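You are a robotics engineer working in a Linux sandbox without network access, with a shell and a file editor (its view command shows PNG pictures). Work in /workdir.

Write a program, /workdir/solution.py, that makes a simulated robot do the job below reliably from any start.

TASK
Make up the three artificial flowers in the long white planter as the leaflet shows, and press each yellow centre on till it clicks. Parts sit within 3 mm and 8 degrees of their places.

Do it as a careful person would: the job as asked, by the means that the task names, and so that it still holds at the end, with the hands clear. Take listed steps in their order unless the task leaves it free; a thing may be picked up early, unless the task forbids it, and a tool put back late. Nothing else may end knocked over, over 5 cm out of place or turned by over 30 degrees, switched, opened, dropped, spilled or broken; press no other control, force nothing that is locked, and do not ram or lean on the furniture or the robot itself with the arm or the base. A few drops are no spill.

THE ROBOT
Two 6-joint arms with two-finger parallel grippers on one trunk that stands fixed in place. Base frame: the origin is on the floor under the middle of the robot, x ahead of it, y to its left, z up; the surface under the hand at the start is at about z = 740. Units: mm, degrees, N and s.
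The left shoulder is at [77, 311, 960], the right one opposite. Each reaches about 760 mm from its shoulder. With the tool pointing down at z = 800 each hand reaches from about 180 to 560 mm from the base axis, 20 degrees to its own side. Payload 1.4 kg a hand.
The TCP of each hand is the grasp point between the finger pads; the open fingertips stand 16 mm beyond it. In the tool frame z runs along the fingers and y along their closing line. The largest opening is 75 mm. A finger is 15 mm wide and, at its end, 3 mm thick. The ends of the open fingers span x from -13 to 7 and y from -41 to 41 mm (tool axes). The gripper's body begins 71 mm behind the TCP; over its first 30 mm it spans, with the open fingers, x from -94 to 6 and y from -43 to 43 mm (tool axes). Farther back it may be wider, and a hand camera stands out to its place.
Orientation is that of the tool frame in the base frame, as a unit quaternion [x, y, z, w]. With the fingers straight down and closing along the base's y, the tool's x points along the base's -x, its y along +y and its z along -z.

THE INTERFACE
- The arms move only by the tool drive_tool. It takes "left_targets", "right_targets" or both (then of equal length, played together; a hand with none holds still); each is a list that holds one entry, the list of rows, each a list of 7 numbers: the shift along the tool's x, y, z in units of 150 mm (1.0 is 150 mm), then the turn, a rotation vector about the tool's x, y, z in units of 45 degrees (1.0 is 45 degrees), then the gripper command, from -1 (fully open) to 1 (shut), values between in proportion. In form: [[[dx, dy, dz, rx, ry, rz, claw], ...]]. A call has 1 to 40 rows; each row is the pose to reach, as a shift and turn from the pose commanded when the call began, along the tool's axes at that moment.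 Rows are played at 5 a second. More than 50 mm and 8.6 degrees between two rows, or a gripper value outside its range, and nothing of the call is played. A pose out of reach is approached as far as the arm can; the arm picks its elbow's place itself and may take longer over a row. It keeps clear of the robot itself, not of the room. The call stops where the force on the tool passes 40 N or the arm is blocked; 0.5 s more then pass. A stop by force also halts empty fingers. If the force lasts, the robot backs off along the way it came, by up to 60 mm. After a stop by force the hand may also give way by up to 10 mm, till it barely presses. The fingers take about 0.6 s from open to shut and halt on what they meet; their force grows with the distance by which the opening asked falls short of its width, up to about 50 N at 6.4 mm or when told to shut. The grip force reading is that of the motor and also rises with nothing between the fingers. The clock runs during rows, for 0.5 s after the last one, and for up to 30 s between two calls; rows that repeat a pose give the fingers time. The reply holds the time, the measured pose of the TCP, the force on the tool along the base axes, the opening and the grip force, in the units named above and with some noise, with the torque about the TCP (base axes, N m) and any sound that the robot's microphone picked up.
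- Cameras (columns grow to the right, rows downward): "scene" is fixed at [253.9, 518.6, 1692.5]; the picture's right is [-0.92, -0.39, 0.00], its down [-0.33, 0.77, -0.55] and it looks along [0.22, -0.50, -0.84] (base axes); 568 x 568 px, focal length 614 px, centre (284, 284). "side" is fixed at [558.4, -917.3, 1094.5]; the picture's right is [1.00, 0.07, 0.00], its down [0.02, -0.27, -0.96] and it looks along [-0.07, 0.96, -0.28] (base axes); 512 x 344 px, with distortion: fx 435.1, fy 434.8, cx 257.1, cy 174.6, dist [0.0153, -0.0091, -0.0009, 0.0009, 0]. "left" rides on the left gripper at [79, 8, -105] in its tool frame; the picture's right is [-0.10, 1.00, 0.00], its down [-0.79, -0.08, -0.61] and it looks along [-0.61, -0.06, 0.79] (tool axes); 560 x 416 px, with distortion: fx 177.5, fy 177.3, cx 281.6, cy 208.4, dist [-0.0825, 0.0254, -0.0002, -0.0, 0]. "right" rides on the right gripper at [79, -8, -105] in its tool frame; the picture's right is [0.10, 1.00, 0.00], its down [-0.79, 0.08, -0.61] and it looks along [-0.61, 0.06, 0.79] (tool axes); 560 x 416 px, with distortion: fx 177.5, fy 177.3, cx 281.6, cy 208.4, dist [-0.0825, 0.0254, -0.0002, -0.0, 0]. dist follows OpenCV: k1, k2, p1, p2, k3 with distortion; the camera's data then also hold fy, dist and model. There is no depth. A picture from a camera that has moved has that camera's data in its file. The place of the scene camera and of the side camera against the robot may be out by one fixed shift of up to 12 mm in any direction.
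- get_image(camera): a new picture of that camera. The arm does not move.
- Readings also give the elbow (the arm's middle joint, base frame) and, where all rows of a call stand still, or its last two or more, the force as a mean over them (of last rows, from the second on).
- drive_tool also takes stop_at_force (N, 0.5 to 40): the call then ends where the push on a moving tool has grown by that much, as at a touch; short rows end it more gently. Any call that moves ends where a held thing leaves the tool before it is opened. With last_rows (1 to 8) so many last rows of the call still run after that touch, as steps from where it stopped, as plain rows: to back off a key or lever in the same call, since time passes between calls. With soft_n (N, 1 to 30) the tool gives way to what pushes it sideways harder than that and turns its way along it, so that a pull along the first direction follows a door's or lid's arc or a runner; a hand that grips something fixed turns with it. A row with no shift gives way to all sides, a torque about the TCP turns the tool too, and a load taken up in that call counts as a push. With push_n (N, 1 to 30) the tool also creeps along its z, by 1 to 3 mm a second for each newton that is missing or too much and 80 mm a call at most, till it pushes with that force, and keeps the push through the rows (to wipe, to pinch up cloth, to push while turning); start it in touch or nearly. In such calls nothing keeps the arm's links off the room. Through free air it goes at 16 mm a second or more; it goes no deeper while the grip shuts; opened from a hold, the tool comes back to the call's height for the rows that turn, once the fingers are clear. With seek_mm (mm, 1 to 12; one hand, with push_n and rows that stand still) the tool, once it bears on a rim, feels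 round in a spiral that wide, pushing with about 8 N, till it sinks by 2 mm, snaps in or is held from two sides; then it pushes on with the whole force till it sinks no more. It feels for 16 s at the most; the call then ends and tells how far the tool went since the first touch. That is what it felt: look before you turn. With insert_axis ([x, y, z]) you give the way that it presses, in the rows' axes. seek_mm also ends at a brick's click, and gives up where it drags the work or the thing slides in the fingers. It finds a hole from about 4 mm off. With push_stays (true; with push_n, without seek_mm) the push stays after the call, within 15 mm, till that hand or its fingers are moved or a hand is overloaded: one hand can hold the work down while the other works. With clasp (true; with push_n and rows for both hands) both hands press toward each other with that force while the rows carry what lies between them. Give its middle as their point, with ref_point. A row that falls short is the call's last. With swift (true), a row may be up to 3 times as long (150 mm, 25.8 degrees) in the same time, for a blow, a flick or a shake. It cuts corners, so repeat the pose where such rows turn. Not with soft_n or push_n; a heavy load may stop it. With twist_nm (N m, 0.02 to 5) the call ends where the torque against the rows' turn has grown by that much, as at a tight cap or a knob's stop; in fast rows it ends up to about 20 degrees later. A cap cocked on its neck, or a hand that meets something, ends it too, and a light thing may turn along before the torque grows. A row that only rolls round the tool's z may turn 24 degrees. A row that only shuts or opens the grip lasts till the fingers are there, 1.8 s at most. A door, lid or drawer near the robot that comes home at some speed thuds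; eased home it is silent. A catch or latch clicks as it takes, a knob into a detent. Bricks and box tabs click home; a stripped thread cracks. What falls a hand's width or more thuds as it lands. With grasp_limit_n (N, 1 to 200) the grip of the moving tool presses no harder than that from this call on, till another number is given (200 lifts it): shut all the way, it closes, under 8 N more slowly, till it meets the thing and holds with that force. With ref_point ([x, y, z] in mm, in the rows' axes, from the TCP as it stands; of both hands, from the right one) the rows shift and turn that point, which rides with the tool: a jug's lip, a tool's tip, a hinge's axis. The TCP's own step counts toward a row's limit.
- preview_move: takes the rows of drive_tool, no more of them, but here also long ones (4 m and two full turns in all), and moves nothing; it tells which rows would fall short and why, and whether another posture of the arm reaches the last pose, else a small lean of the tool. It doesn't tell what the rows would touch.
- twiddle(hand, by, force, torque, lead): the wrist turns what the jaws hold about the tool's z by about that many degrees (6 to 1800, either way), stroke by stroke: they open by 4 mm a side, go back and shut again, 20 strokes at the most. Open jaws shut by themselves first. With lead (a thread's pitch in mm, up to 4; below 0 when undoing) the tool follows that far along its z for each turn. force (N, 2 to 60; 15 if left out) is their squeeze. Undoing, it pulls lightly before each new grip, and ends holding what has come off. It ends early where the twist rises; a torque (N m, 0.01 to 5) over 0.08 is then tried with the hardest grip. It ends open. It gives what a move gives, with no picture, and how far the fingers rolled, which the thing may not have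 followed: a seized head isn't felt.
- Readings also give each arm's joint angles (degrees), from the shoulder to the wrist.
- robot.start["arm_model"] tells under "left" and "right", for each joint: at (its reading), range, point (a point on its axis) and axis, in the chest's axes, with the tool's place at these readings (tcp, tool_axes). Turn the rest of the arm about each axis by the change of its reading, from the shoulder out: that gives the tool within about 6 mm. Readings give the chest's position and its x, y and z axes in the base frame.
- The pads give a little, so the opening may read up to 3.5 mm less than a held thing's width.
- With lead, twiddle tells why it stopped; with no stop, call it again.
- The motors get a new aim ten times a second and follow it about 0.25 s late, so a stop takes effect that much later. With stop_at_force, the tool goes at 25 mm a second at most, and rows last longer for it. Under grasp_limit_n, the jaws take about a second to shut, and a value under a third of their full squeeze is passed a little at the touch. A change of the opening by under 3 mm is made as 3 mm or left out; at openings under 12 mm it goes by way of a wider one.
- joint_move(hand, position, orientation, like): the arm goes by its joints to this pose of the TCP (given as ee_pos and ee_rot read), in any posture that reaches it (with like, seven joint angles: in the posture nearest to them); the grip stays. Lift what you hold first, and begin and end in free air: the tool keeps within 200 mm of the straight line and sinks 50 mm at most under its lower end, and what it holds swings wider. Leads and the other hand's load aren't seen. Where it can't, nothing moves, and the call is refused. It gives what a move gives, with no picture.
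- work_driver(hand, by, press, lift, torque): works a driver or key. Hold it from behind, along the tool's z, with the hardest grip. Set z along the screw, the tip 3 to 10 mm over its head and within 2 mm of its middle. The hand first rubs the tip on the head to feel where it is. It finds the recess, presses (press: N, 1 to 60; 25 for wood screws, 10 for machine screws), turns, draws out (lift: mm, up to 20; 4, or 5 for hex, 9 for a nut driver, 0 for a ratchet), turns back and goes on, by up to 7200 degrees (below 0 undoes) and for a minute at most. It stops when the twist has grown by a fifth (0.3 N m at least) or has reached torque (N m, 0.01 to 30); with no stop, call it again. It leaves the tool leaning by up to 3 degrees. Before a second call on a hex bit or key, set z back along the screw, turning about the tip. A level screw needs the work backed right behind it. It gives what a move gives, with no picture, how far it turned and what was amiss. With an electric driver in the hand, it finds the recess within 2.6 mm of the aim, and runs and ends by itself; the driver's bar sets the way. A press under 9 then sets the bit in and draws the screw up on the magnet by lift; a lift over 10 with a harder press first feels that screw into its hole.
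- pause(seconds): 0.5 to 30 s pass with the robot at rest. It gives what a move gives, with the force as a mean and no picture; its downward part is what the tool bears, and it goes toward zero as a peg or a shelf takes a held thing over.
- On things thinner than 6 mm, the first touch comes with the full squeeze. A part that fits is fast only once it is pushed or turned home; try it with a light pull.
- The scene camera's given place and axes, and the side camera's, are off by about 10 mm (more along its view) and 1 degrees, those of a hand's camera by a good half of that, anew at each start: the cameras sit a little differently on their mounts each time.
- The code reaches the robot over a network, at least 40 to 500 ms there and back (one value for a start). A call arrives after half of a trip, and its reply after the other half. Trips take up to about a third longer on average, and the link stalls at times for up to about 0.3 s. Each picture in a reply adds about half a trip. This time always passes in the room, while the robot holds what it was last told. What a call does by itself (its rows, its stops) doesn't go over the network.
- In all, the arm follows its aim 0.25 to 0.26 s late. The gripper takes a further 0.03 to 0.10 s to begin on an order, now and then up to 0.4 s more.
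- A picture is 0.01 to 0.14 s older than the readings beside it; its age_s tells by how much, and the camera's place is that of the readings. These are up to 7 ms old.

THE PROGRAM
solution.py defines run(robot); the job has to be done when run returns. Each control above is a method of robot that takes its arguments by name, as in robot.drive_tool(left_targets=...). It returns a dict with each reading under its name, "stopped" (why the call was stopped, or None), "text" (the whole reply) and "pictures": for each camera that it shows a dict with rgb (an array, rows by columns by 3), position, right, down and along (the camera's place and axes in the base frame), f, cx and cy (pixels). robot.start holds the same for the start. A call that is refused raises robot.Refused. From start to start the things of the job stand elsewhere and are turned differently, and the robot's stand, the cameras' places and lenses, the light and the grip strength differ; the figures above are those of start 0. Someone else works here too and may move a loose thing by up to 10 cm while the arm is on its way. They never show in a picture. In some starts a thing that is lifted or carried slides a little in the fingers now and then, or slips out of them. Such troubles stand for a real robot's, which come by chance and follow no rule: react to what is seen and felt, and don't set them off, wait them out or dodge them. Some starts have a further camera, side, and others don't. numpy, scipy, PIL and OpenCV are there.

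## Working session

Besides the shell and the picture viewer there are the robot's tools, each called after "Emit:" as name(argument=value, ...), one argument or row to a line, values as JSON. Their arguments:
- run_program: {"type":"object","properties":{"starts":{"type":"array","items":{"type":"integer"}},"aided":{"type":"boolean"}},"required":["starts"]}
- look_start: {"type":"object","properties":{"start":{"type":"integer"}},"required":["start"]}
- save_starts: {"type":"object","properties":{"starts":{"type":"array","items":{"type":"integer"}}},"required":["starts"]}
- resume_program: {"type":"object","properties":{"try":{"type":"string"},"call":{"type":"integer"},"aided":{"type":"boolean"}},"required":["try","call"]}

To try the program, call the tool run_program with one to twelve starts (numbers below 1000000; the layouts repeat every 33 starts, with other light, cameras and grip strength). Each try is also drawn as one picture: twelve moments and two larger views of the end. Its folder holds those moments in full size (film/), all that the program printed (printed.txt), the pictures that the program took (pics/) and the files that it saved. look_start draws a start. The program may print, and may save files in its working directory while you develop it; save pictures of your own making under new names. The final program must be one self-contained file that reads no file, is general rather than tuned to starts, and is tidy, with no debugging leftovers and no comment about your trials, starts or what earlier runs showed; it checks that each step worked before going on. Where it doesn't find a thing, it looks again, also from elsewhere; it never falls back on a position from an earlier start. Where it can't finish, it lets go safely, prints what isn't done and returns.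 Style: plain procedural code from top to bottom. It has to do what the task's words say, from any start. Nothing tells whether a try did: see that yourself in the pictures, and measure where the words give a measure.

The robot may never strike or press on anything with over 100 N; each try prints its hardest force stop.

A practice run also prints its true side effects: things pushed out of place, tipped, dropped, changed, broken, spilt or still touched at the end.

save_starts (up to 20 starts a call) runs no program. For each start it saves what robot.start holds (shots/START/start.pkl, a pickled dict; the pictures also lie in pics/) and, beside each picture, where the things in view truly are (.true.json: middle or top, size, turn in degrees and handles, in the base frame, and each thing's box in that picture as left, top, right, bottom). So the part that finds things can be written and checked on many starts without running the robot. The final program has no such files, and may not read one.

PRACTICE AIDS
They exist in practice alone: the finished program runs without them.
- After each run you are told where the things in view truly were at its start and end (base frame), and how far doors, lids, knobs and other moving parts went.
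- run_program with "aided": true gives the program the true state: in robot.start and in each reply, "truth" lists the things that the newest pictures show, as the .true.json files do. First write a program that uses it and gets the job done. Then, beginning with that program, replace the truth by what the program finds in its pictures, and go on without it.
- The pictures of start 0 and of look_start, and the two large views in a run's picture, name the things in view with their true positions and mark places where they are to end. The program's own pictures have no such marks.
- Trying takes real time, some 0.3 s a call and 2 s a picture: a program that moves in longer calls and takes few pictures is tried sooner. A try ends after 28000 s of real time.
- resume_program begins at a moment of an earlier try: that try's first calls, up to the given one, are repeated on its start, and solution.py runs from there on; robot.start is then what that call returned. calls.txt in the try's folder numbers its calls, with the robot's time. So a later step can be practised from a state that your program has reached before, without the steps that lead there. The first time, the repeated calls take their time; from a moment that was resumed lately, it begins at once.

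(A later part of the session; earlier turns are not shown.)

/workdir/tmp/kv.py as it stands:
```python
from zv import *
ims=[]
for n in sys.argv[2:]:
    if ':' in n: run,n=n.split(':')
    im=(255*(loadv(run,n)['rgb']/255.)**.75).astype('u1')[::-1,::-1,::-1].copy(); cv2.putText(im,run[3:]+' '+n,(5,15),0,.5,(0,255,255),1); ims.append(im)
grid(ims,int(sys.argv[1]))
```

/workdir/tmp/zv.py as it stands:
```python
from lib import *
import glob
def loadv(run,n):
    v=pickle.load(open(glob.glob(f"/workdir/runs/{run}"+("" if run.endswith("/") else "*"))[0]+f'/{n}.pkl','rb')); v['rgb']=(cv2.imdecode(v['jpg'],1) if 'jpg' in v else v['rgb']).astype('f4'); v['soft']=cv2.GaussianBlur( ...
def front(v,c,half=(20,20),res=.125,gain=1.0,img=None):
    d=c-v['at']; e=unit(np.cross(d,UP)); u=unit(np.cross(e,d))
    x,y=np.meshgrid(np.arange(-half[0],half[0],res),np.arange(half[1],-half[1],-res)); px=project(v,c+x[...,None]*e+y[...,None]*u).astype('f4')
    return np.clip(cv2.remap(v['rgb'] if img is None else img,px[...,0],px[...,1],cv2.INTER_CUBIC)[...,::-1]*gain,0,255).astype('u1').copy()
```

View /workdir/tmp/v.png

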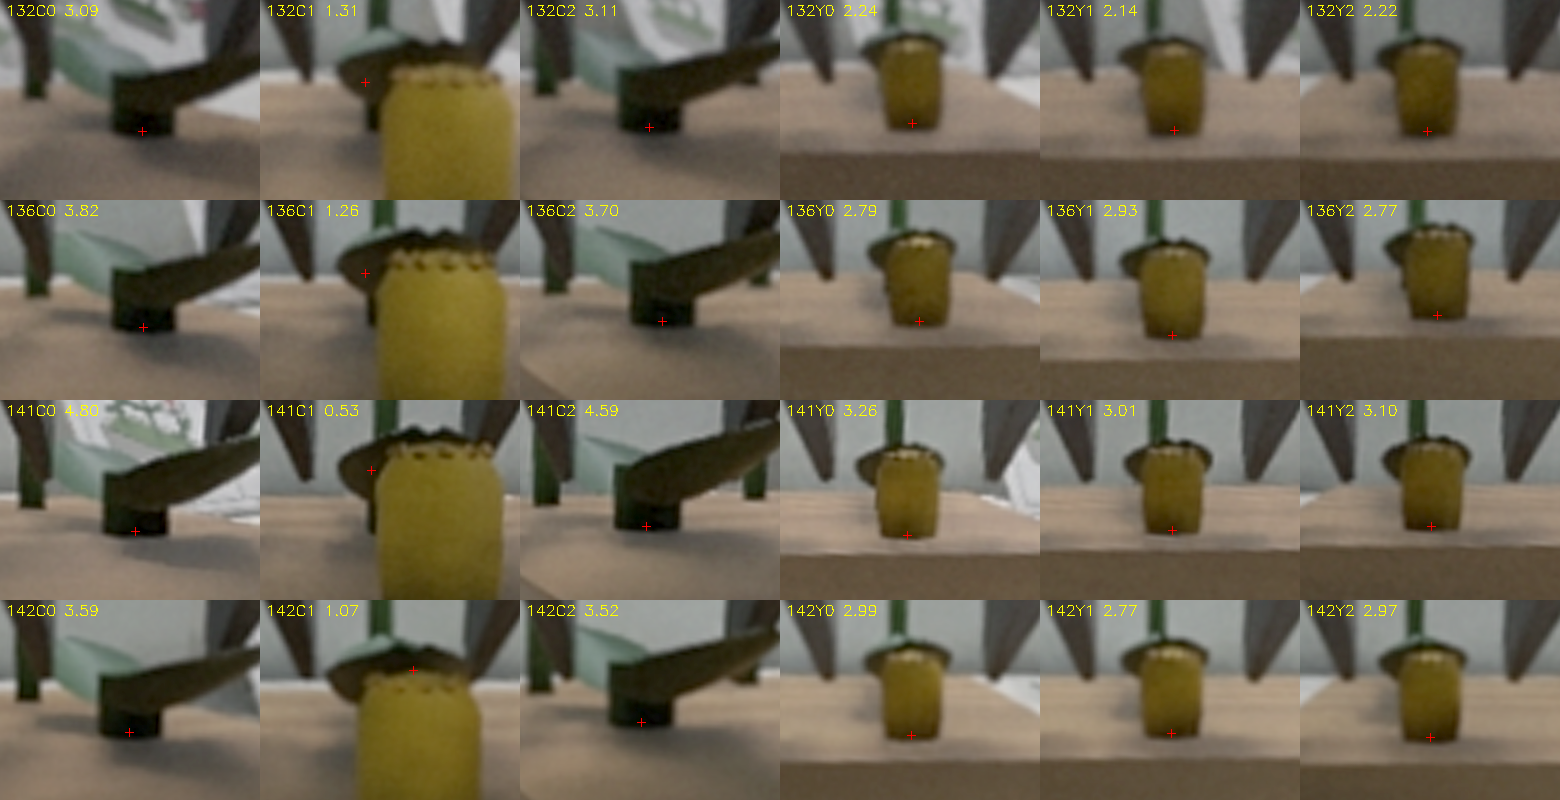

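```bash
cd /workdir/tmp && python kv.py 3 035_start141/:tips_right1 tips_right2 tips_right3 tips_right4 tips_right5 tips_left1
```

```text
(no output)
```

View /workdir/tmp/v.png

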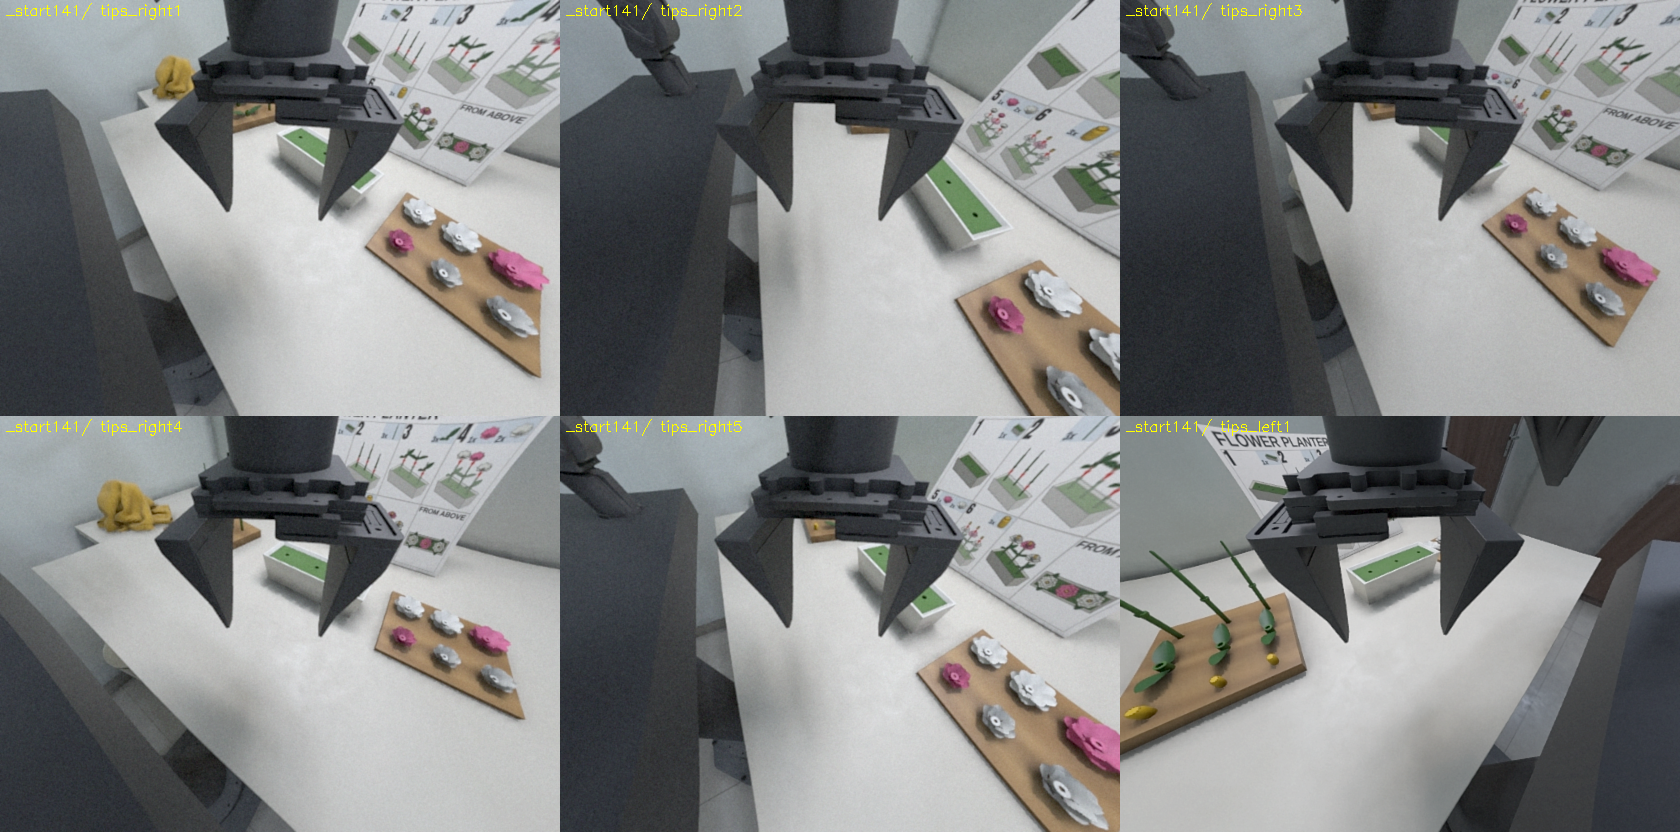

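```bash
cd /workdir; cat mk.sh; wc -l src/*; cat src/a_geom.py src/c0_const.py src/b_see.py
```

```text
#!/bin/bash
cd /workdir; cat src/a_geom.py src/c0_const.py src/b_see.py src/d_move.py src/e_look.py src/f_glide.py src/g_parts.py src/h_steps.py src/x_dev.py > solution.py; cat >> solution.py
  132 src/a_geom.py
   96 src/b_see.py
   54 src/c0_const.py
   63 src/d_move.py
  129 src/e_look.py
  137 src/f_glide.py
  188 src/g_parts.py
  431 src/h_steps.py
  116 src/x_dev.py
 1346 total
import cv2
import numpy as np
from scipy.ndimage import gaussian_filter1d, map_coordinates
from scipy.spatial.transform import Rotation

UP = np.array([0.0, 0.0, 1.0])
DRIVEN = [0, 1, 3, 4, 5, 6]          # the six real joints among the seven readings


# ---------------------------------------------------------------- geometry

def unit(v):
    return v / np.linalg.norm(v, axis=-1, keepdims=True)


def turn(vector):
    """Rotation matrix of a rotation vector in degrees."""
    return cv2.Rodrigues(np.radians(np.asarray(vector, float)))[0]


def turn_of(matrix):
    return np.degrees(Rotation.from_matrix(matrix).as_rotvec())


def along(yaw):
    return np.array([np.cos(np.radians(yaw)), np.sin(np.radians(yaw)), 0.0])


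def bearing(v):
    return np.degrees(np.arctan2(v[1], v[0]))


def wrap(angle, period=360.0):
    return (angle + period / 2) % period - period / 2


def attitude(heading, pitch):
    """Tool axes with level jaws, the fingers raised by pitch from straight down."""
    return turn([0, 0, heading]) @ turn([0, -pitch, 0]) @ np.diag([-1.0, 1.0, -1.0])


def placed(pose, points):
    """Points of a thing that stands at pose (x, y, yaw), in the base frame."""
    return np.asarray(points, float) @ turn([0, 0, pose[2]]).T + [pose[0], pose[1], 0.0]


def forward(arm, q):
    """Tool position, tool axes, and the Jacobians (per degree) of position and turn."""
    model = arm["model"]
    rot, shift, points, axes = np.eye(3), arm["chest"].copy(), [], []
    for angle, i in zip(q, DRIVEN):
        axis, point = unit(np.array(model["axis"][i])), np.array(model["point"][i])
        points.append(rot @ point + shift)
        axes.append(rot @ axis)
        step = turn(axis * (angle - model["at"][i]))
        shift = shift + rot @ (point - step @ point)
        rot = rot @ step
    tcp = rot @ model["tcp"] + shift
    axes = np.array(axes)
    return tcp, rot @ arm["tool_axes"], np.radians(np.cross(axes, tcp - np.array(points))).T, axes.T


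def inverse(arm, tcp, axes, q):
    """Joint angles near q for a tool pose, and by how much they miss it."""
    q = np.array(q, float)
    for _ in range(60):
        at, rot, jp, jr = forward(arm, q)
        miss = np.r_[tcp - at, 3.0 * turn_of(axes @ rot.T)]
        if np.linalg.norm(miss) < 0.003:
            break
        jac = np.vstack([jp, 3.0 * jr])
        step = np.linalg.solve(jac.T @ jac + 0.005 * np.eye(6), jac.T @ miss)
        q = np.clip(q + step * min(1.0, 12.0 / np.abs(step).max()), *arm["limits"].T)
    return q, np.linalg.norm(miss)


# ---------------------------------------------------------------- pictures

def make_view(picture):
    rgb = picture["rgb"].astype(np.float32)
    fy = picture.get("fy", picture["f"])
    return {"rgb": rgb, "soft": cv2.GaussianBlur(rgb, (0, 0), 0.8),
            "f": np.array([picture["f"], fy]), "c": np.array([picture["cx"], picture["cy"]]),
            "dist": np.array(picture.get("dist", np.zeros(5)), float),
            "at": np.array(picture["position"], float),
            "axes": np.array([picture["right"], picture["down"], picture["along"]], float).T}


def project(view, points):
    """Pixels of base-frame points; points behind or far beside the camera land outside."""
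    local = (np.asarray(points, float) - view["at"]) @ view["axes"]
    depth = np.maximum(local[..., 2], 1.0)
    x, y = local[..., 0] / depth, local[..., 1] / depth
    k1, k2, p1, p2, k3 = view["dist"]
    r2 = np.minimum(x * x + y * y, 9.0)
    gain = 1 + r2 * (k1 + r2 * (k2 + r2 * k3))
    u = x * gain + 2 * p1 * x * y + p2 * (r2 + 2 * x * x)
    v = y * gain + 2 * p2 * x * y + p1 * (r2 + 2 * y * y)
    pixels = np.stack([u, v], -1) * view["f"] + view["c"]
    return np.where(local[..., 2:] > 1.0, pixels, -1e4)


def rays(view, pixels):
    """Unit directions, in the base frame, through pixels."""
    (fx, fy), (cx, cy) = view["f"], view["c"]
    matrix = np.array([[fx, 0, cx], [0, fy, cy], [0, 0, 1.0]])
    flat = cv2.undistortPointsIter(np.asarray(pixels, float).reshape(-1, 1, 2), matrix, view["dist"],
                                   None, None, (cv2.TERM_CRITERIA_COUNT, 25, 0))[:, 0]
    out = unit(np.c_[flat, np.ones(len(flat))] @ view["axes"].T)
    return out.reshape(np.shape(pixels)[:-1] + (3,))


def on_level(view, pixels, z):
    way = rays(view, pixels)
    return view["at"] + way * ((z - view["at"][2]) / way[..., 2:])


def in_picture(view, pixels, margin=3):
    height, width = view["rgb"].shape[:2]
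    return ((pixels >= margin) & (pixels <= [width - 1 - margin, height - 1 - margin])).all(-1)


def sample(image, pixels):
    where = [pixels[..., 1], pixels[..., 0]]
    if image.ndim == 2:
        return map_coordinates(image, where, order=1, mode="nearest")
    return np.stack([map_coordinates(image[..., k], where, order=1, mode="nearest")
                     for k in range(image.shape[2])], -1)


def ramp(x, low, high):
    return np.clip((x - low) / (high - low), 0.0, 1.0)


# ---------------------------------------------------------------- the things and the robot

TABLE_Z, RIM_Z, FOAM_Z, CRUISE_Z = 740.0, 801.0, 797.0, 975.0
FOOT_Z = 744.0                                        # the foot of a stem that stands in its board
THINGS = {
    "planter": {"half": [98.0, 28.6], "rim": [102.2, 32.15], "top": FOAM_Z, "colour": "green",
                "yaw": -90, "side": (-350, 300), "shows": 0.42},
    "stem board": {"half": [100.0, 105.0], "top": 762.0, "colour": "wood", "yaw": 0, "side": (0, 650), "shows": 0.42},
    "ring board": {"half": [85.0, 105.0], "top": 748.0, "colour": "wood", "yaw": 0, "side": (-650, -30), "shows": 0.3},
}
SPACING = 70.0                                        # between the holes of the planter and the pegs of a board
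SUNK = [43.5, 23.5, 43.5]                             # depths of the planter's holes, from right to left
LEAVES = [90.0, 35.0, 90.0]                           # the leaflet's angles between leaves and planter
BEAD, NECK, STEM = 78.0, 125.0, 151.0                 # heights on a stem: its bead, the start of its pin, its tip
BAR, PIN = 7.0, 3.0                                   # thickness of a stem and of its pin
HUB, LIP = 5.7, 1.5                                   # radius of a ring's hub, and how far it stands out below
WIDEST = 56.0                                         # a large ring that is held narrower has rolled in the fingers

# x: the row on the board; grip: the fingertips' height there; stub: how far the part hangs below them;
# stages: the mark on the stem, the gap above it and the tolerance to align to, the dip past it and its least;
# seat: the heights on the stem and the half width within which the fitted part shows, and its least area there
STALK = {"name": "stem", "board": "stem board", "x": 60.0, "grip": 848.0, "pitch": 55,
         "opening": 37.5, "width": 5.6, "squeeze": 200, "seat": (90, 150, 12, 100)}
COLLAR = {"name": "leaf collar", "board": "stem board", "x": -10.0, "grip": 771.0, "stub": 9.0, "pitch": 55,
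          "opening": 30, "width": 12.5, "squeeze": 25, "seat": (75, 110, 40, 100), "shape": (13.0, 3.5, "leafy"),
          "stages": [(STEM - 13, 24, 0.8, 2, -6), (NECK, 10, 0.45, 12, 5)]}
CENTRE = {"name": "centre", "board": "stem board", "x": -78.0, "grip": 771.0, "stub": 9.0, "pitch": 55,
          "opening": 30, "width": 10.9, "squeeze": 200, "seat": (146, 166, 10, 30), "shape": (12.0, 5.0, "golden"),
          "stages": [(STEM, 10, 0.35, 10, 3.5)]}
LARGE = {"name": "large ring", "board": "ring board", "x": 40.0, "grip": 753.0, "stub": 5.0, "pitch": 45,
         "opening": 66, "width": 55.4, "squeeze": 25, "seat": (122, 145, 30, 200),
         "stages": [(STEM, 13, 0.45, 13, 5)], "heading": 127, "pink": -1, "onto": 23.0, "petals": 7}
SMALL = {"name": "small ring", "board": "ring board", "x": -45.0, "grip": 754.0, "stub": 6.0, "pitch": 45,
         "opening": 52, "width": 37.6, "squeeze": 25, "seat": (145, 168, 20, 50),
         "stages": [(STEM, 13, 0.45, 10, 5)], "heading": 120, "pink": 1, "onto": 10.0, "petals": 6}

ASIDE = (0, 7, -7)                                    # degrees round the stem, for one look after another
CORNER = np.array([6.0, 0.0, 16.0])                   # the fingertips' lowest corner, in tool axes
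BAND = np.array([0.45, 1.7, 1.1, 1.2, 0.9, 0.8])      # degrees by which friction lets a joint trail
SAG = np.array([0.0, 0.3, 0.15, 0.1, 0.0, 0.0])       # degrees by which a joint rests past its command
LEAD = np.array([BAND - SAG, -BAND - SAG])            # degrees by which a command has to lead, up and down
STIFFNESS = np.array([80.0, 80, 80, 10, 10, 10])      # N m a radian
SHOULDER = np.eye(6)[1]

# An arm's state: what its readings miss, where its camera sits and where the things stand.
OFFSET, DRIFT, MOUNT, LEAN = slice(0, 6), slice(6, 12), slice(12, 15), slice(15, 18)
POSE = {"planter": slice(18, 21), "stem board": slice(21, 24), "ring board": slice(24, 27)}
SPREAD = np.r_[0.1, 1.5, 1.5, 3, 2, 3, [0.35] * 6, 7, 5, 8, 0.5, 0.5, 0.5, [25, 25, 8] * 3]


class Unfinished(Exception):
    """The job can't go on."""




def balance(view, white):
    """Takes the camera's colour cast out and adds how green, wooden and so on each pixel is."""
    for key in ("rgb", "soft"):
        view[key] = view[key] * (white.mean() / white).astype(np.float32)
    r, g, b = np.moveaxis(view["soft"], -1, 0)
    warm = (r - b) / (r + 8)
    view["green"] = ramp((g - np.maximum(r, b)) / (g + 8), 0.05, 0.16)
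    view["pink"] = ramp((r - g) / (r + 8), 0.3, 0.42) * ramp((b - g) / (r + 8), 0.0, 0.08)
    view["wood"] = (ramp(warm, 0.12, 0.22) * ramp((r - g) / (r + 8), 0.03, 0.1) * ramp(r, 35, 55)
                    * ramp((g - b) / (g + 8), 0.03, 0.1) * ramp((g - b) / (g + 8), 0.62, 0.52))


def golden(colour):
    """How much a colour is like the yellow of the centres."""
    r, g, b = np.moveaxis(colour, -1, 0)
    return ramp((g - b) / (g + 8), 0.35, 0.6) * ramp((r - g) / (r + 8), -0.05, 0.03)


def outline(kind, pose, eye):
    """Points round a thing's coloured face as seen from eye, with their outward directions."""
    thing = THINGS[kind]
    eye = turn([0, 0, -pose[2]]) @ (eye - [pose[0], pose[1], 0.0])
    sides = [(0, 1), (1, 1), (0, -1), (1, -1)]
    reach, level = [], []
    for axis, sign in sides:
        half, z = thing["half"][axis], thing["top"]
        if kind == "planter":
            rim = thing["rim"][axis]
            half = min(half, rim + (rim - sign * eye[axis]) * (RIM_Z - z) / max(eye[2] - RIM_Z, 5.0))
        elif sign * eye[axis] > half:
            z = TABLE_Z
        reach.append(half)
        level.append(z)
    points, outward = [], []
    for k, (axis, sign) in enumerate(sides):
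        low, high = -reach[3 - axis] + 5, reach[1 - axis] - 5
        side = np.zeros((max(int((high - low) / 4), 2), 3))
        side[:, axis], side[:, 2] = sign * reach[k], level[k]
        side[:, 1 - axis] = np.linspace(low, high, len(side))
        points.append(side)
        outward.append(np.tile(sign * np.eye(3)[axis], (len(side), 1)))
    return np.vstack(points), np.vstack(outward)


def peak(values, allowed=True):
    """Index, with its fraction, and height of the highest allowed value in each row."""
    k = np.clip(np.where(allowed, values, -np.inf).argmax(1), 1, values.shape[1] - 2)
    a, b, c = (values[np.arange(len(k)), k + d] for d in (-1, 0, 1))
    return k + np.clip(0.5 * (a - c) / np.minimum(a - 2 * b + c, -1e-6), -1, 1), b


def find_outline(view, kind, pose, reach):
    """Where the outline's points really are in the picture: (points, pixels, normals)."""
    points, outward = outline(kind, pose, view["at"])
    pixels = project(view, placed(pose, points))
    tangent = unit(project(view, placed(pose, points + np.cross(UP, outward))) - pixels + 1e-9)
    normal = np.c_[tangent[:, 1], -tangent[:, 0]]
    normal *= np.sign(((project(view, placed(pose, points + outward)) - pixels) * normal).sum(1))[:, None]
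    steps = np.arange(-reach - 2, reach + 2.01, 0.5)
    line = pixels[:, None] + steps[:, None] * normal[:, None]
    colour = sample(view[THINGS[kind]["colour"]], line)
    blue = sample(view["soft"][..., 2], line)
    inside, outside = slice(0, -8), slice(8, None)
    fits = colour[:, inside] * (1 - colour[:, outside]) * ramp(blue[:, outside] / (blue[:, inside] + 5), 1.1, 1.4)
    rise = blue[:, 5:-3] - blue[:, 3:-5]
    if reach > 4:
        fits *= fits[:, ::-1].cumsum(1)[:, ::-1] < 9
    index, strength = peak(rise * (gaussian_filter1d(fits, 1.5, axis=1) if reach > 3 else fits.max(1)[:, None]))
    found = pixels + (index * 0.5 - reach)[:, None] * normal
    good = (strength > 4) & (fits.max(1) > 0.4) & in_picture(view, found, 5) & (index > 0.5) & (index < 4 * reach - 0.5)
    return points[good], (found - 0.24 * normal)[good], normal[good], int(in_picture(view, pixels, 5).sum())


def search(view, kind):
    """Best match (x, y, yaw) of a thing's coloured face anywhere on the table, and its score."""
    thing, cell = THINGS[kind], 4.0
    xs, ys = np.arange(250, 860, cell), np.arange(*thing["side"], cell)
    grid = np.stack([*np.meshgrid(xs, ys, indexing="ij"), np.full((len(xs), len(ys)), thing["top"])], -1)
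    pixels = project(view, grid)
    seen = in_picture(view, pixels)
    value = (sample(view[thing["colour"]], pixels) * seen).astype(np.float32)
    offsets = np.stack(np.meshgrid(*[np.arange(-44, 45) * cell] * 2, indexing="ij"), -1)
    best = (-1.0, None)
    for yaw in np.arange(-45, 46, 5.0) + thing["yaw"]:
        beyond = (np.abs(offsets @ turn([0, 0, yaw])[:2, :2]) - thing["half"]).max(-1)
        face, band = beyond < 0, (beyond > 4) & (beyond < 28)
        score = cv2.filter2D(value, -1, (face / face.sum() - band / band.sum()).astype(np.float32),
                             borderType=cv2.BORDER_CONSTANT)
        i, j = np.unravel_index(score.argmax(), score.shape)
        if score[i, j] > best[0]:
            best = (score[i, j], np.array([xs[i], ys[j], yaw]))
    return best[1], best[0]
```

```bash
cd /workdir; cat src/d_move.py src/e_look.py src/f_glide.py
```

```text
# ---------------------------------------------------------------- moving an arm

def read(arm, reply):
    """Takes an arm's readings from a reply."""
    hand = arm["hand"]
    axes = Rotation.from_quat(reply[hand + "_ee_rot"]).as_matrix()
    rough = np.array(reply[hand + "_joint angles"], float)[DRIVEN]
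    arm["q"] = inverse(arm, np.array(reply[hand + "_ee_pos"], float), axes, rough)[0]
    arm["width"] = reply[hand + "_width"]
    arm["force"] = np.array(reply[hand + "_ft_force"], float)


def make_arm(robot, hand):
    model = robot.start["arm_model"][hand]
    arm = {"robot": robot, "hand": hand, "model": model, "side": 1 if hand == "left" else -1,
           "chest": np.array(robot.start["chest position"], float),
           "tool_axes": Rotation.from_matrix(np.array(model["tool_axes"]).T).as_matrix(),
           "limits": np.array([model["range"][i] for i in DRIVEN], float), "claw": -1.0,
           "lead": LEAD.copy(), "kick": np.zeros((2, 6))}
    read(arm, robot.start)
    arm["command"] = arm["q"].copy()
    view, (tcp, axes) = make_view(robot.start["pictures"][hand]), forward(arm, arm["q"])[:2]
    arm["eye"] = (view["at"] - tcp) @ axes
    arm["eye_axes"] = Rotation.from_matrix(axes.T @ view["axes"]).as_matrix()
    arm["state"], arm["cov"], arm["found"] = np.zeros(len(SPREAD)), np.diag(SPREAD ** 2), set()
    return arm


def play(arm, commands, **options):
    """Sends joint commands as rows; steps that are too long for one row are split."""
    poses = [forward(arm, arm["command"])[:2]]
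    steps, stride = [arm["command"]], 3 if options.get("swift") else 1
    for command in commands:
        at, axes = forward(arm, command)[:2]
        length = max(np.linalg.norm(at - poses[-1][0]) / 46, np.linalg.norm(turn_of(axes @ poses[-1][1].T)) / 8)
        count = int(length / stride) + 1
        for q in np.linspace(steps[-1], command, count + 1)[1:]:
            steps.append(q)
            poses.append(forward(arm, q)[:2])
    for first in range(0, len(steps) - 1, 40):
        origin, frame = poses[first]
        rows = [[*map(float, (at - origin) @ frame / 150), *map(float, turn_of(frame.T @ axes) / 45), arm["claw"]]
                for at, axes in poses[first + 1:first + 41]]
        reply = arm["robot"].drive_tool(**{arm["hand"] + "_targets": [rows]}, **options)
        read(arm, reply)
        arm["command"] = steps[first + len(rows)]
        if reply["stopped"]:
            anchor(arm, arm["q"] - SAG)
            break
    return reply


def anchor(arm, q):
    """Sets the command anew, in absolute terms."""
    at, axes = forward(arm, q)[:2]
    reply = arm["robot"].joint_move(hand=arm["hand"], position=at.tolist(),
                                    orientation=Rotation.from_matrix(axes).as_quat().tolist(),
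                                    like=np.insert(q, 2, 0.0).tolist())
    read(arm, reply)
    arm["command"] = np.array(q, float)
    return reply


# ---------------------------------------------------------------- knowing where things are

def tool_of(arm, q=None, state=None):
    """True position and axes of the tool at joint readings q."""
    q, state = arm["q"] if q is None else q, arm["state"] if state is None else state
    return forward(arm, q + state[OFFSET] + state[DRIFT])[:2]


def aimed(arm, view, state=None):
    """The view with the camera where the arm's state puts it."""
    state = arm["state"] if state is None else state
    tcp, axes = tool_of(arm, view["q"], state)
    return dict(view, tcp=tcp, tool=axes, at=tcp + axes @ (arm["eye"] + state[MOUNT]),
                axes=axes @ turn(state[LEAN]) @ arm["eye_axes"])


def photo(arm):
    view = make_view(arm["robot"].get_image(camera=arm["hand"])["pictures"][arm["hand"]])
    axes = view["axes"] @ arm["eye_axes"].T
    view["q"] = inverse(arm, view["at"] - axes @ arm["eye"], axes, arm["q"])[0]
    if "white" in arm:
        balance(view, arm["white"])
    return aimed(arm, view)


def improve(prior, cov, state, misses, noise, outlier):
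    """A few robust Gauss-Newton steps on an arm's state; returns it with its covariance."""
    known = np.linalg.inv(cov)
    for _ in range(3):
        miss = misses(state)
        jac = np.array([(misses(state + step) - miss) / 0.01 for step in 0.01 * np.eye(len(state))]).T
        weight = 1 / (1 + (miss / outlier) ** 2) / noise ** 2
        normal = known + jac.T @ (jac * weight[:, None])
        state = state - np.linalg.solve(normal, known @ (state - prior) + jac.T @ (weight * miss))
    return state, np.linalg.inv(normal)


def loosen(cov, part, spread):
    """The covariance with one part of the state taken as unknown again."""
    cov = cov.copy()
    cov[part, :], cov[:, part] = 0.0, 0.0
    cov[part, part] = np.diag(np.square(spread))
    return cov


def fit_outline(arm, view, kind, prior, cov, reaches):
    """The arm's state fitted to a thing's outline, and the share of that outline that agrees."""
    state = prior
    for reach in reaches:
        points, found, normal, total = find_outline(aimed(arm, view, state), kind, state[POSE[kind]], reach)
        if len(points) < 25:
            return prior, cov, 0.0

        def misses(x):
            return ((project(aimed(arm, view, x), placed(x[POSE[kind]], points)) - found) * normal).sum(1)

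        state, fitted = improve(prior, cov, state, misses, *[max(reach / 3, 0.7)] * 2)
    return state, fitted, (np.abs(misses(state)) < 0.9).sum() / total


def locate(arm, view, kind):
    """Finds a thing in a view, near its last place or else anywhere; tells whether it did."""
    prior, cov = arm["state"].copy(), loosen(arm["cov"], DRIFT, SPREAD[DRIFT])
    prior[DRIFT], part, share = 0.0, POSE[kind], 0.0
    if kind in arm["found"]:
        cov[part, part] += np.diag([4.0, 4.0, 1.0]) ** 2
        state, fitted, share = fit_outline(arm, view, kind, prior, cov, (12, 7, 4, 2))
    if share < 0.6:
        prior[part], score = search(aimed(arm, view, prior), kind)
        cov = loosen(cov, part, SPREAD[part])
        prior[part] = fit_outline(arm, view, kind, prior, cov, (24, 16, 12))[0][part]
        prior[part.stop - 1] = THINGS[kind]["yaw"] + wrap(prior[part.stop - 1] - THINGS[kind]["yaw"], 90)
        again = fit_outline(arm, view, kind, prior, cov, (20, 12, 7, 4, 2))
        if score > 0.25 and again[2] > share + 0.05:
            state, fitted, share = again
    if share < THINGS[kind]["shows"]:
        return False
    arm["state"], arm["cov"] = state, fitted
    arm["found"].add(kind)
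    arm["share"] = share  # DEV
    return True


def find_fingertips(view):
    """Pixels of the two fingertips, which have to stand out against the bare table."""
    soft = view["soft"]
    grey = soft.mean(2)
    cx, cy = np.round(view["c"]).astype(int)
    body = np.median(grey[-50:-5, cx - 15:cx + 15])
    bright = np.percentile(grey[cy - 90:cy, cx - 90:cx + 90], 80)
    dark = (grey < body + 0.3 * (bright - body)) & (soft.max(2) - soft.min(2) < 0.3 * grey + 3)
    dark[:cy - 60], dark[:, :cx - 110], dark[:, cx + 110:] = False, False, False
    labels = cv2.connectedComponents(cv2.morphologyEx(dark.astype(np.uint8), cv2.MORPH_OPEN, np.ones((3, 3))))[1]
    hand = labels == np.bincount(labels[-50:-5, cx - 15:cx + 15].ravel(), minlength=2)[1:].argmax() + 1
    ys, xs = np.nonzero(hand)
    tips = []
    for side in (xs < cx, xs >= cx):
        if not side.any():
            return None
        y = ys[side].min()
        x = int(xs[side][ys[side] <= y + 1].mean())
        rows, columns = np.arange(y + 2, y + 12), np.arange(x - 14, x + 15)
        patch = grey[rows][:, columns]
        weight = ramp(patch, np.percentile(patch, 75) * 0.8, np.percentile(patch, 75) * 0.55)
        middle = np.polyfit(rows, (weight * columns).sum(1) / (weight.sum(1) + 1e-6), 1)
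        down = np.arange(y + 4, y - 7, -0.25)
        profile = sample(grey, np.c_[np.polyval(middle, down), down])
        half = (profile[0] + np.median(profile[-8:])) / 2
        k = max(np.argmax(profile > half), 1)
        row = np.interp(half, profile[k - 1:k + 1], down[k - 1:k + 1])
        tips.append([np.polyval(middle, row), row])
    return np.array(tips)


def fit_mount(arm, view, found):
    """Tells the camera's true place on the hand from the pixels of the open fingertips."""
    tips = np.array([[5.0, side * (arm["width"] + 3.5) / 2, 16.0] for side in (-1, 1)])

    def misses(x):
        seen = aimed(arm, view, x)
        return (project(seen, seen["tcp"] + tips @ seen["tool"].T) - found).ravel()

    state, cov = improve(arm["state"], arm["cov"], arm["state"], misses, 0.5, np.inf)
    if np.abs(misses(state)).max() > 1.5 or np.abs(state[MOUNT]).max() > 30:
        return False
    arm["state"], arm["cov"] = state, cov
    return True


# ---------------------------------------------------------------- moving against the joints' friction

def solve(arm, tcp, axes, q):
    """The joint readings at which the tool truly has a pose, and by how much they miss it."""
    offset = arm["state"][OFFSET] + arm["state"][DRIFT]
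    q, miss = inverse(arm, np.asarray(tcp, float), axes, q + offset)
    return q - offset, miss


def led(arm, q, way):
    """The command that brings joints to q when they move up (way 1), down (-1) or rest (0)."""
    up, down = arm["lead"]
    return q + (up + down) / 2 + way * (up - down) / 2


def follow(arm, path, free=True, **options):
    """Takes the joints through a list of readings and lets them rest; in free air it learns their friction."""
    steps = np.diff([arm["q"], *path], axis=0)
    way = np.clip(steps / 0.02, -1, 1) * (np.abs(steps).sum(0) > 0.15)
    commands = list(led(arm, path, way))
    reply = play(arm, commands + [commands[-1]] * 2 + [led(arm, path[-1], 0)], **options)
    if free and not reply["stopped"]:
        for side, sign in enumerate((1, -1)):
            sure = (way[-3:] * sign > 0.99).all(0) & (steps[-6:].sum(0) * sign > 1.0)
            arm["lead"][side] += 0.3 * sure * np.clip(path[-1] - arm["q"], -0.6, 0.6)
        arm["lead"] = np.clip(arm["lead"], LEAD - 0.6, LEAD + 0.6)
    return reply


def line(arm, poses, speed):
    """Joint readings, a row apart, along straight lines through poses (tcp, axes)."""
    (at, now), path = tool_of(arm), [arm["q"]]
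    for k, (tcp, axes) in enumerate(poses):
        twist = turn_of(axes @ now.T)
        count = int(np.ceil(max(np.linalg.norm(tcp - at), 4 * np.linalg.norm(twist), 0.1) / (speed * 0.2)))
        shares = np.arange(1, count + 1) / count
        if k == len(poses) - 1 and speed > 60:
            shares = np.r_[shares[:-1], 1 - 0.45 / count, 1 - 0.12 / count, 1]
        for share in shares:
            path.append(solve(arm, at + share * (tcp - at), turn(share * twist) @ now, path[-1])[0])
        at, now = np.asarray(tcp, float), axes
    return np.array(path[1:])


def glide(arm, *poses, speed=160.0, **options):
    return follow(arm, line(arm, poses, speed), **options)


def claw_for(opening):
    return float(1 - opening / 37.5)


def set_claw(arm, opening, **options):
    arm["claw"] = claw_for(opening)
    return play(arm, [arm["command"]] * 2, **options)


def radial(arm, point):
    """The heading at which the wrist stays straight."""
    return bearing(np.asarray(point)[:2] - arm["model"]["point"][0][:2])


def levers(arm, point):
    """How far a point that rides with the tool goes for a degree of each joint."""
    tcp, _, shifts, turns = forward(arm, arm["q"] + arm["state"][OFFSET] + arm["state"][DRIFT])
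    return shifts + np.radians(np.cross(turns.T, point - tcp)).T


def nudge(arm, step):
    """Moves joints by a fraction of a degree with one short pulse, which gets past their friction."""
    pulse = BAND + np.where(step > 0, *arm["kick"]) + 0.72 * np.sqrt(np.abs(step)) + 1.05 * np.abs(step)
    return play(arm, [led(arm, arm["q"], 0) + np.sign(step) * pulse, led(arm, arm["q"] + step, 0)])


def shoulder_at(arm, angle, way):
    return np.where(SHOULDER, led(arm, angle, way), arm["command"])


def dip(arm, depth, speed=15.0):
    """Lowers the tool by the shoulder alone, so that the other joints stay as they are."""
    lever, way = -levers(arm, corner(arm))[2, 1], np.sign(depth)
    angles = np.linspace(0, depth / lever, int(abs(depth) / speed / 0.2) + 2) + arm["q"][1]
    play(arm, [shoulder_at(arm, angle, way) for angle in (*angles, angles[-1])])
    short = (angles[-1] - arm["q"][1]) * way * lever
    if short > 2.5:
        play(arm, [shoulder_at(arm, angles[-1] + way * min(short, 7) / lever * share, way) for share in (0.5, 1, 1)])
    play(arm, [shoulder_at(arm, arm["q"][1], 0)])


def creep(arm, depth):
    """Dips by a few millimetres exactly: the command grows till the readings tell that the tool is there."""
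    lever, way = -levers(arm, corner(arm))[2, 1], np.sign(depth)
    goal = arm["q"][1] + depth / lever
    for extra in np.arange(-0.45, 0.8, 0.15):
        if (goal - arm["q"][1]) * way * lever < 0.7:
            break
        play(arm, [shoulder_at(arm, goal + way * extra, way)])
    play(arm, [shoulder_at(arm, arm["q"][1], 0)])


def corner(arm):
    tcp, axes = tool_of(arm)
    return tcp + axes @ CORNER


def tips_at(point, heading, pitch):
    """The tool pose that has the fingertips' lowest corner at point."""
    axes = attitude(heading, pitch)
    return point - axes @ CORNER, axes


def eye_at(arm, point, heading, pitch):
    """The tool pose that has the hand's camera at point."""
    axes = attitude(heading, pitch)
    return point - axes @ (arm["eye"] + arm["state"][MOUNT]), axes


def lift(arm, height, speed=50.0):
    """Moves the tool straight up, or down, while it may be touching something."""
    tcp, axes = tool_of(arm)
    return glide(arm, (tcp + height * UP, axes), speed=speed, free=False)


def travel(arm, pose):
    """Goes to a pose, over the tops of the flowers unless it is close by."""
    here = tool_of(arm)
    if np.linalg.norm((pose[0] - here[0])[:2]) < 40:
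        return glide(arm, pose)
    high = [(np.r_[tcp[:2], CRUISE_Z], axes) for tcp, axes in (here, pose) if tcp[2] < CRUISE_Z - 5]
    return glide(arm, *high, pose)


def push(arm, force):
    """The command that makes the fingertips press straight down with that force where they are."""
    return led(arm, arm["q"], 0) - np.degrees(np.degrees(levers(arm, corner(arm))[2]) / 1000 * force / STIFFNESS)
```

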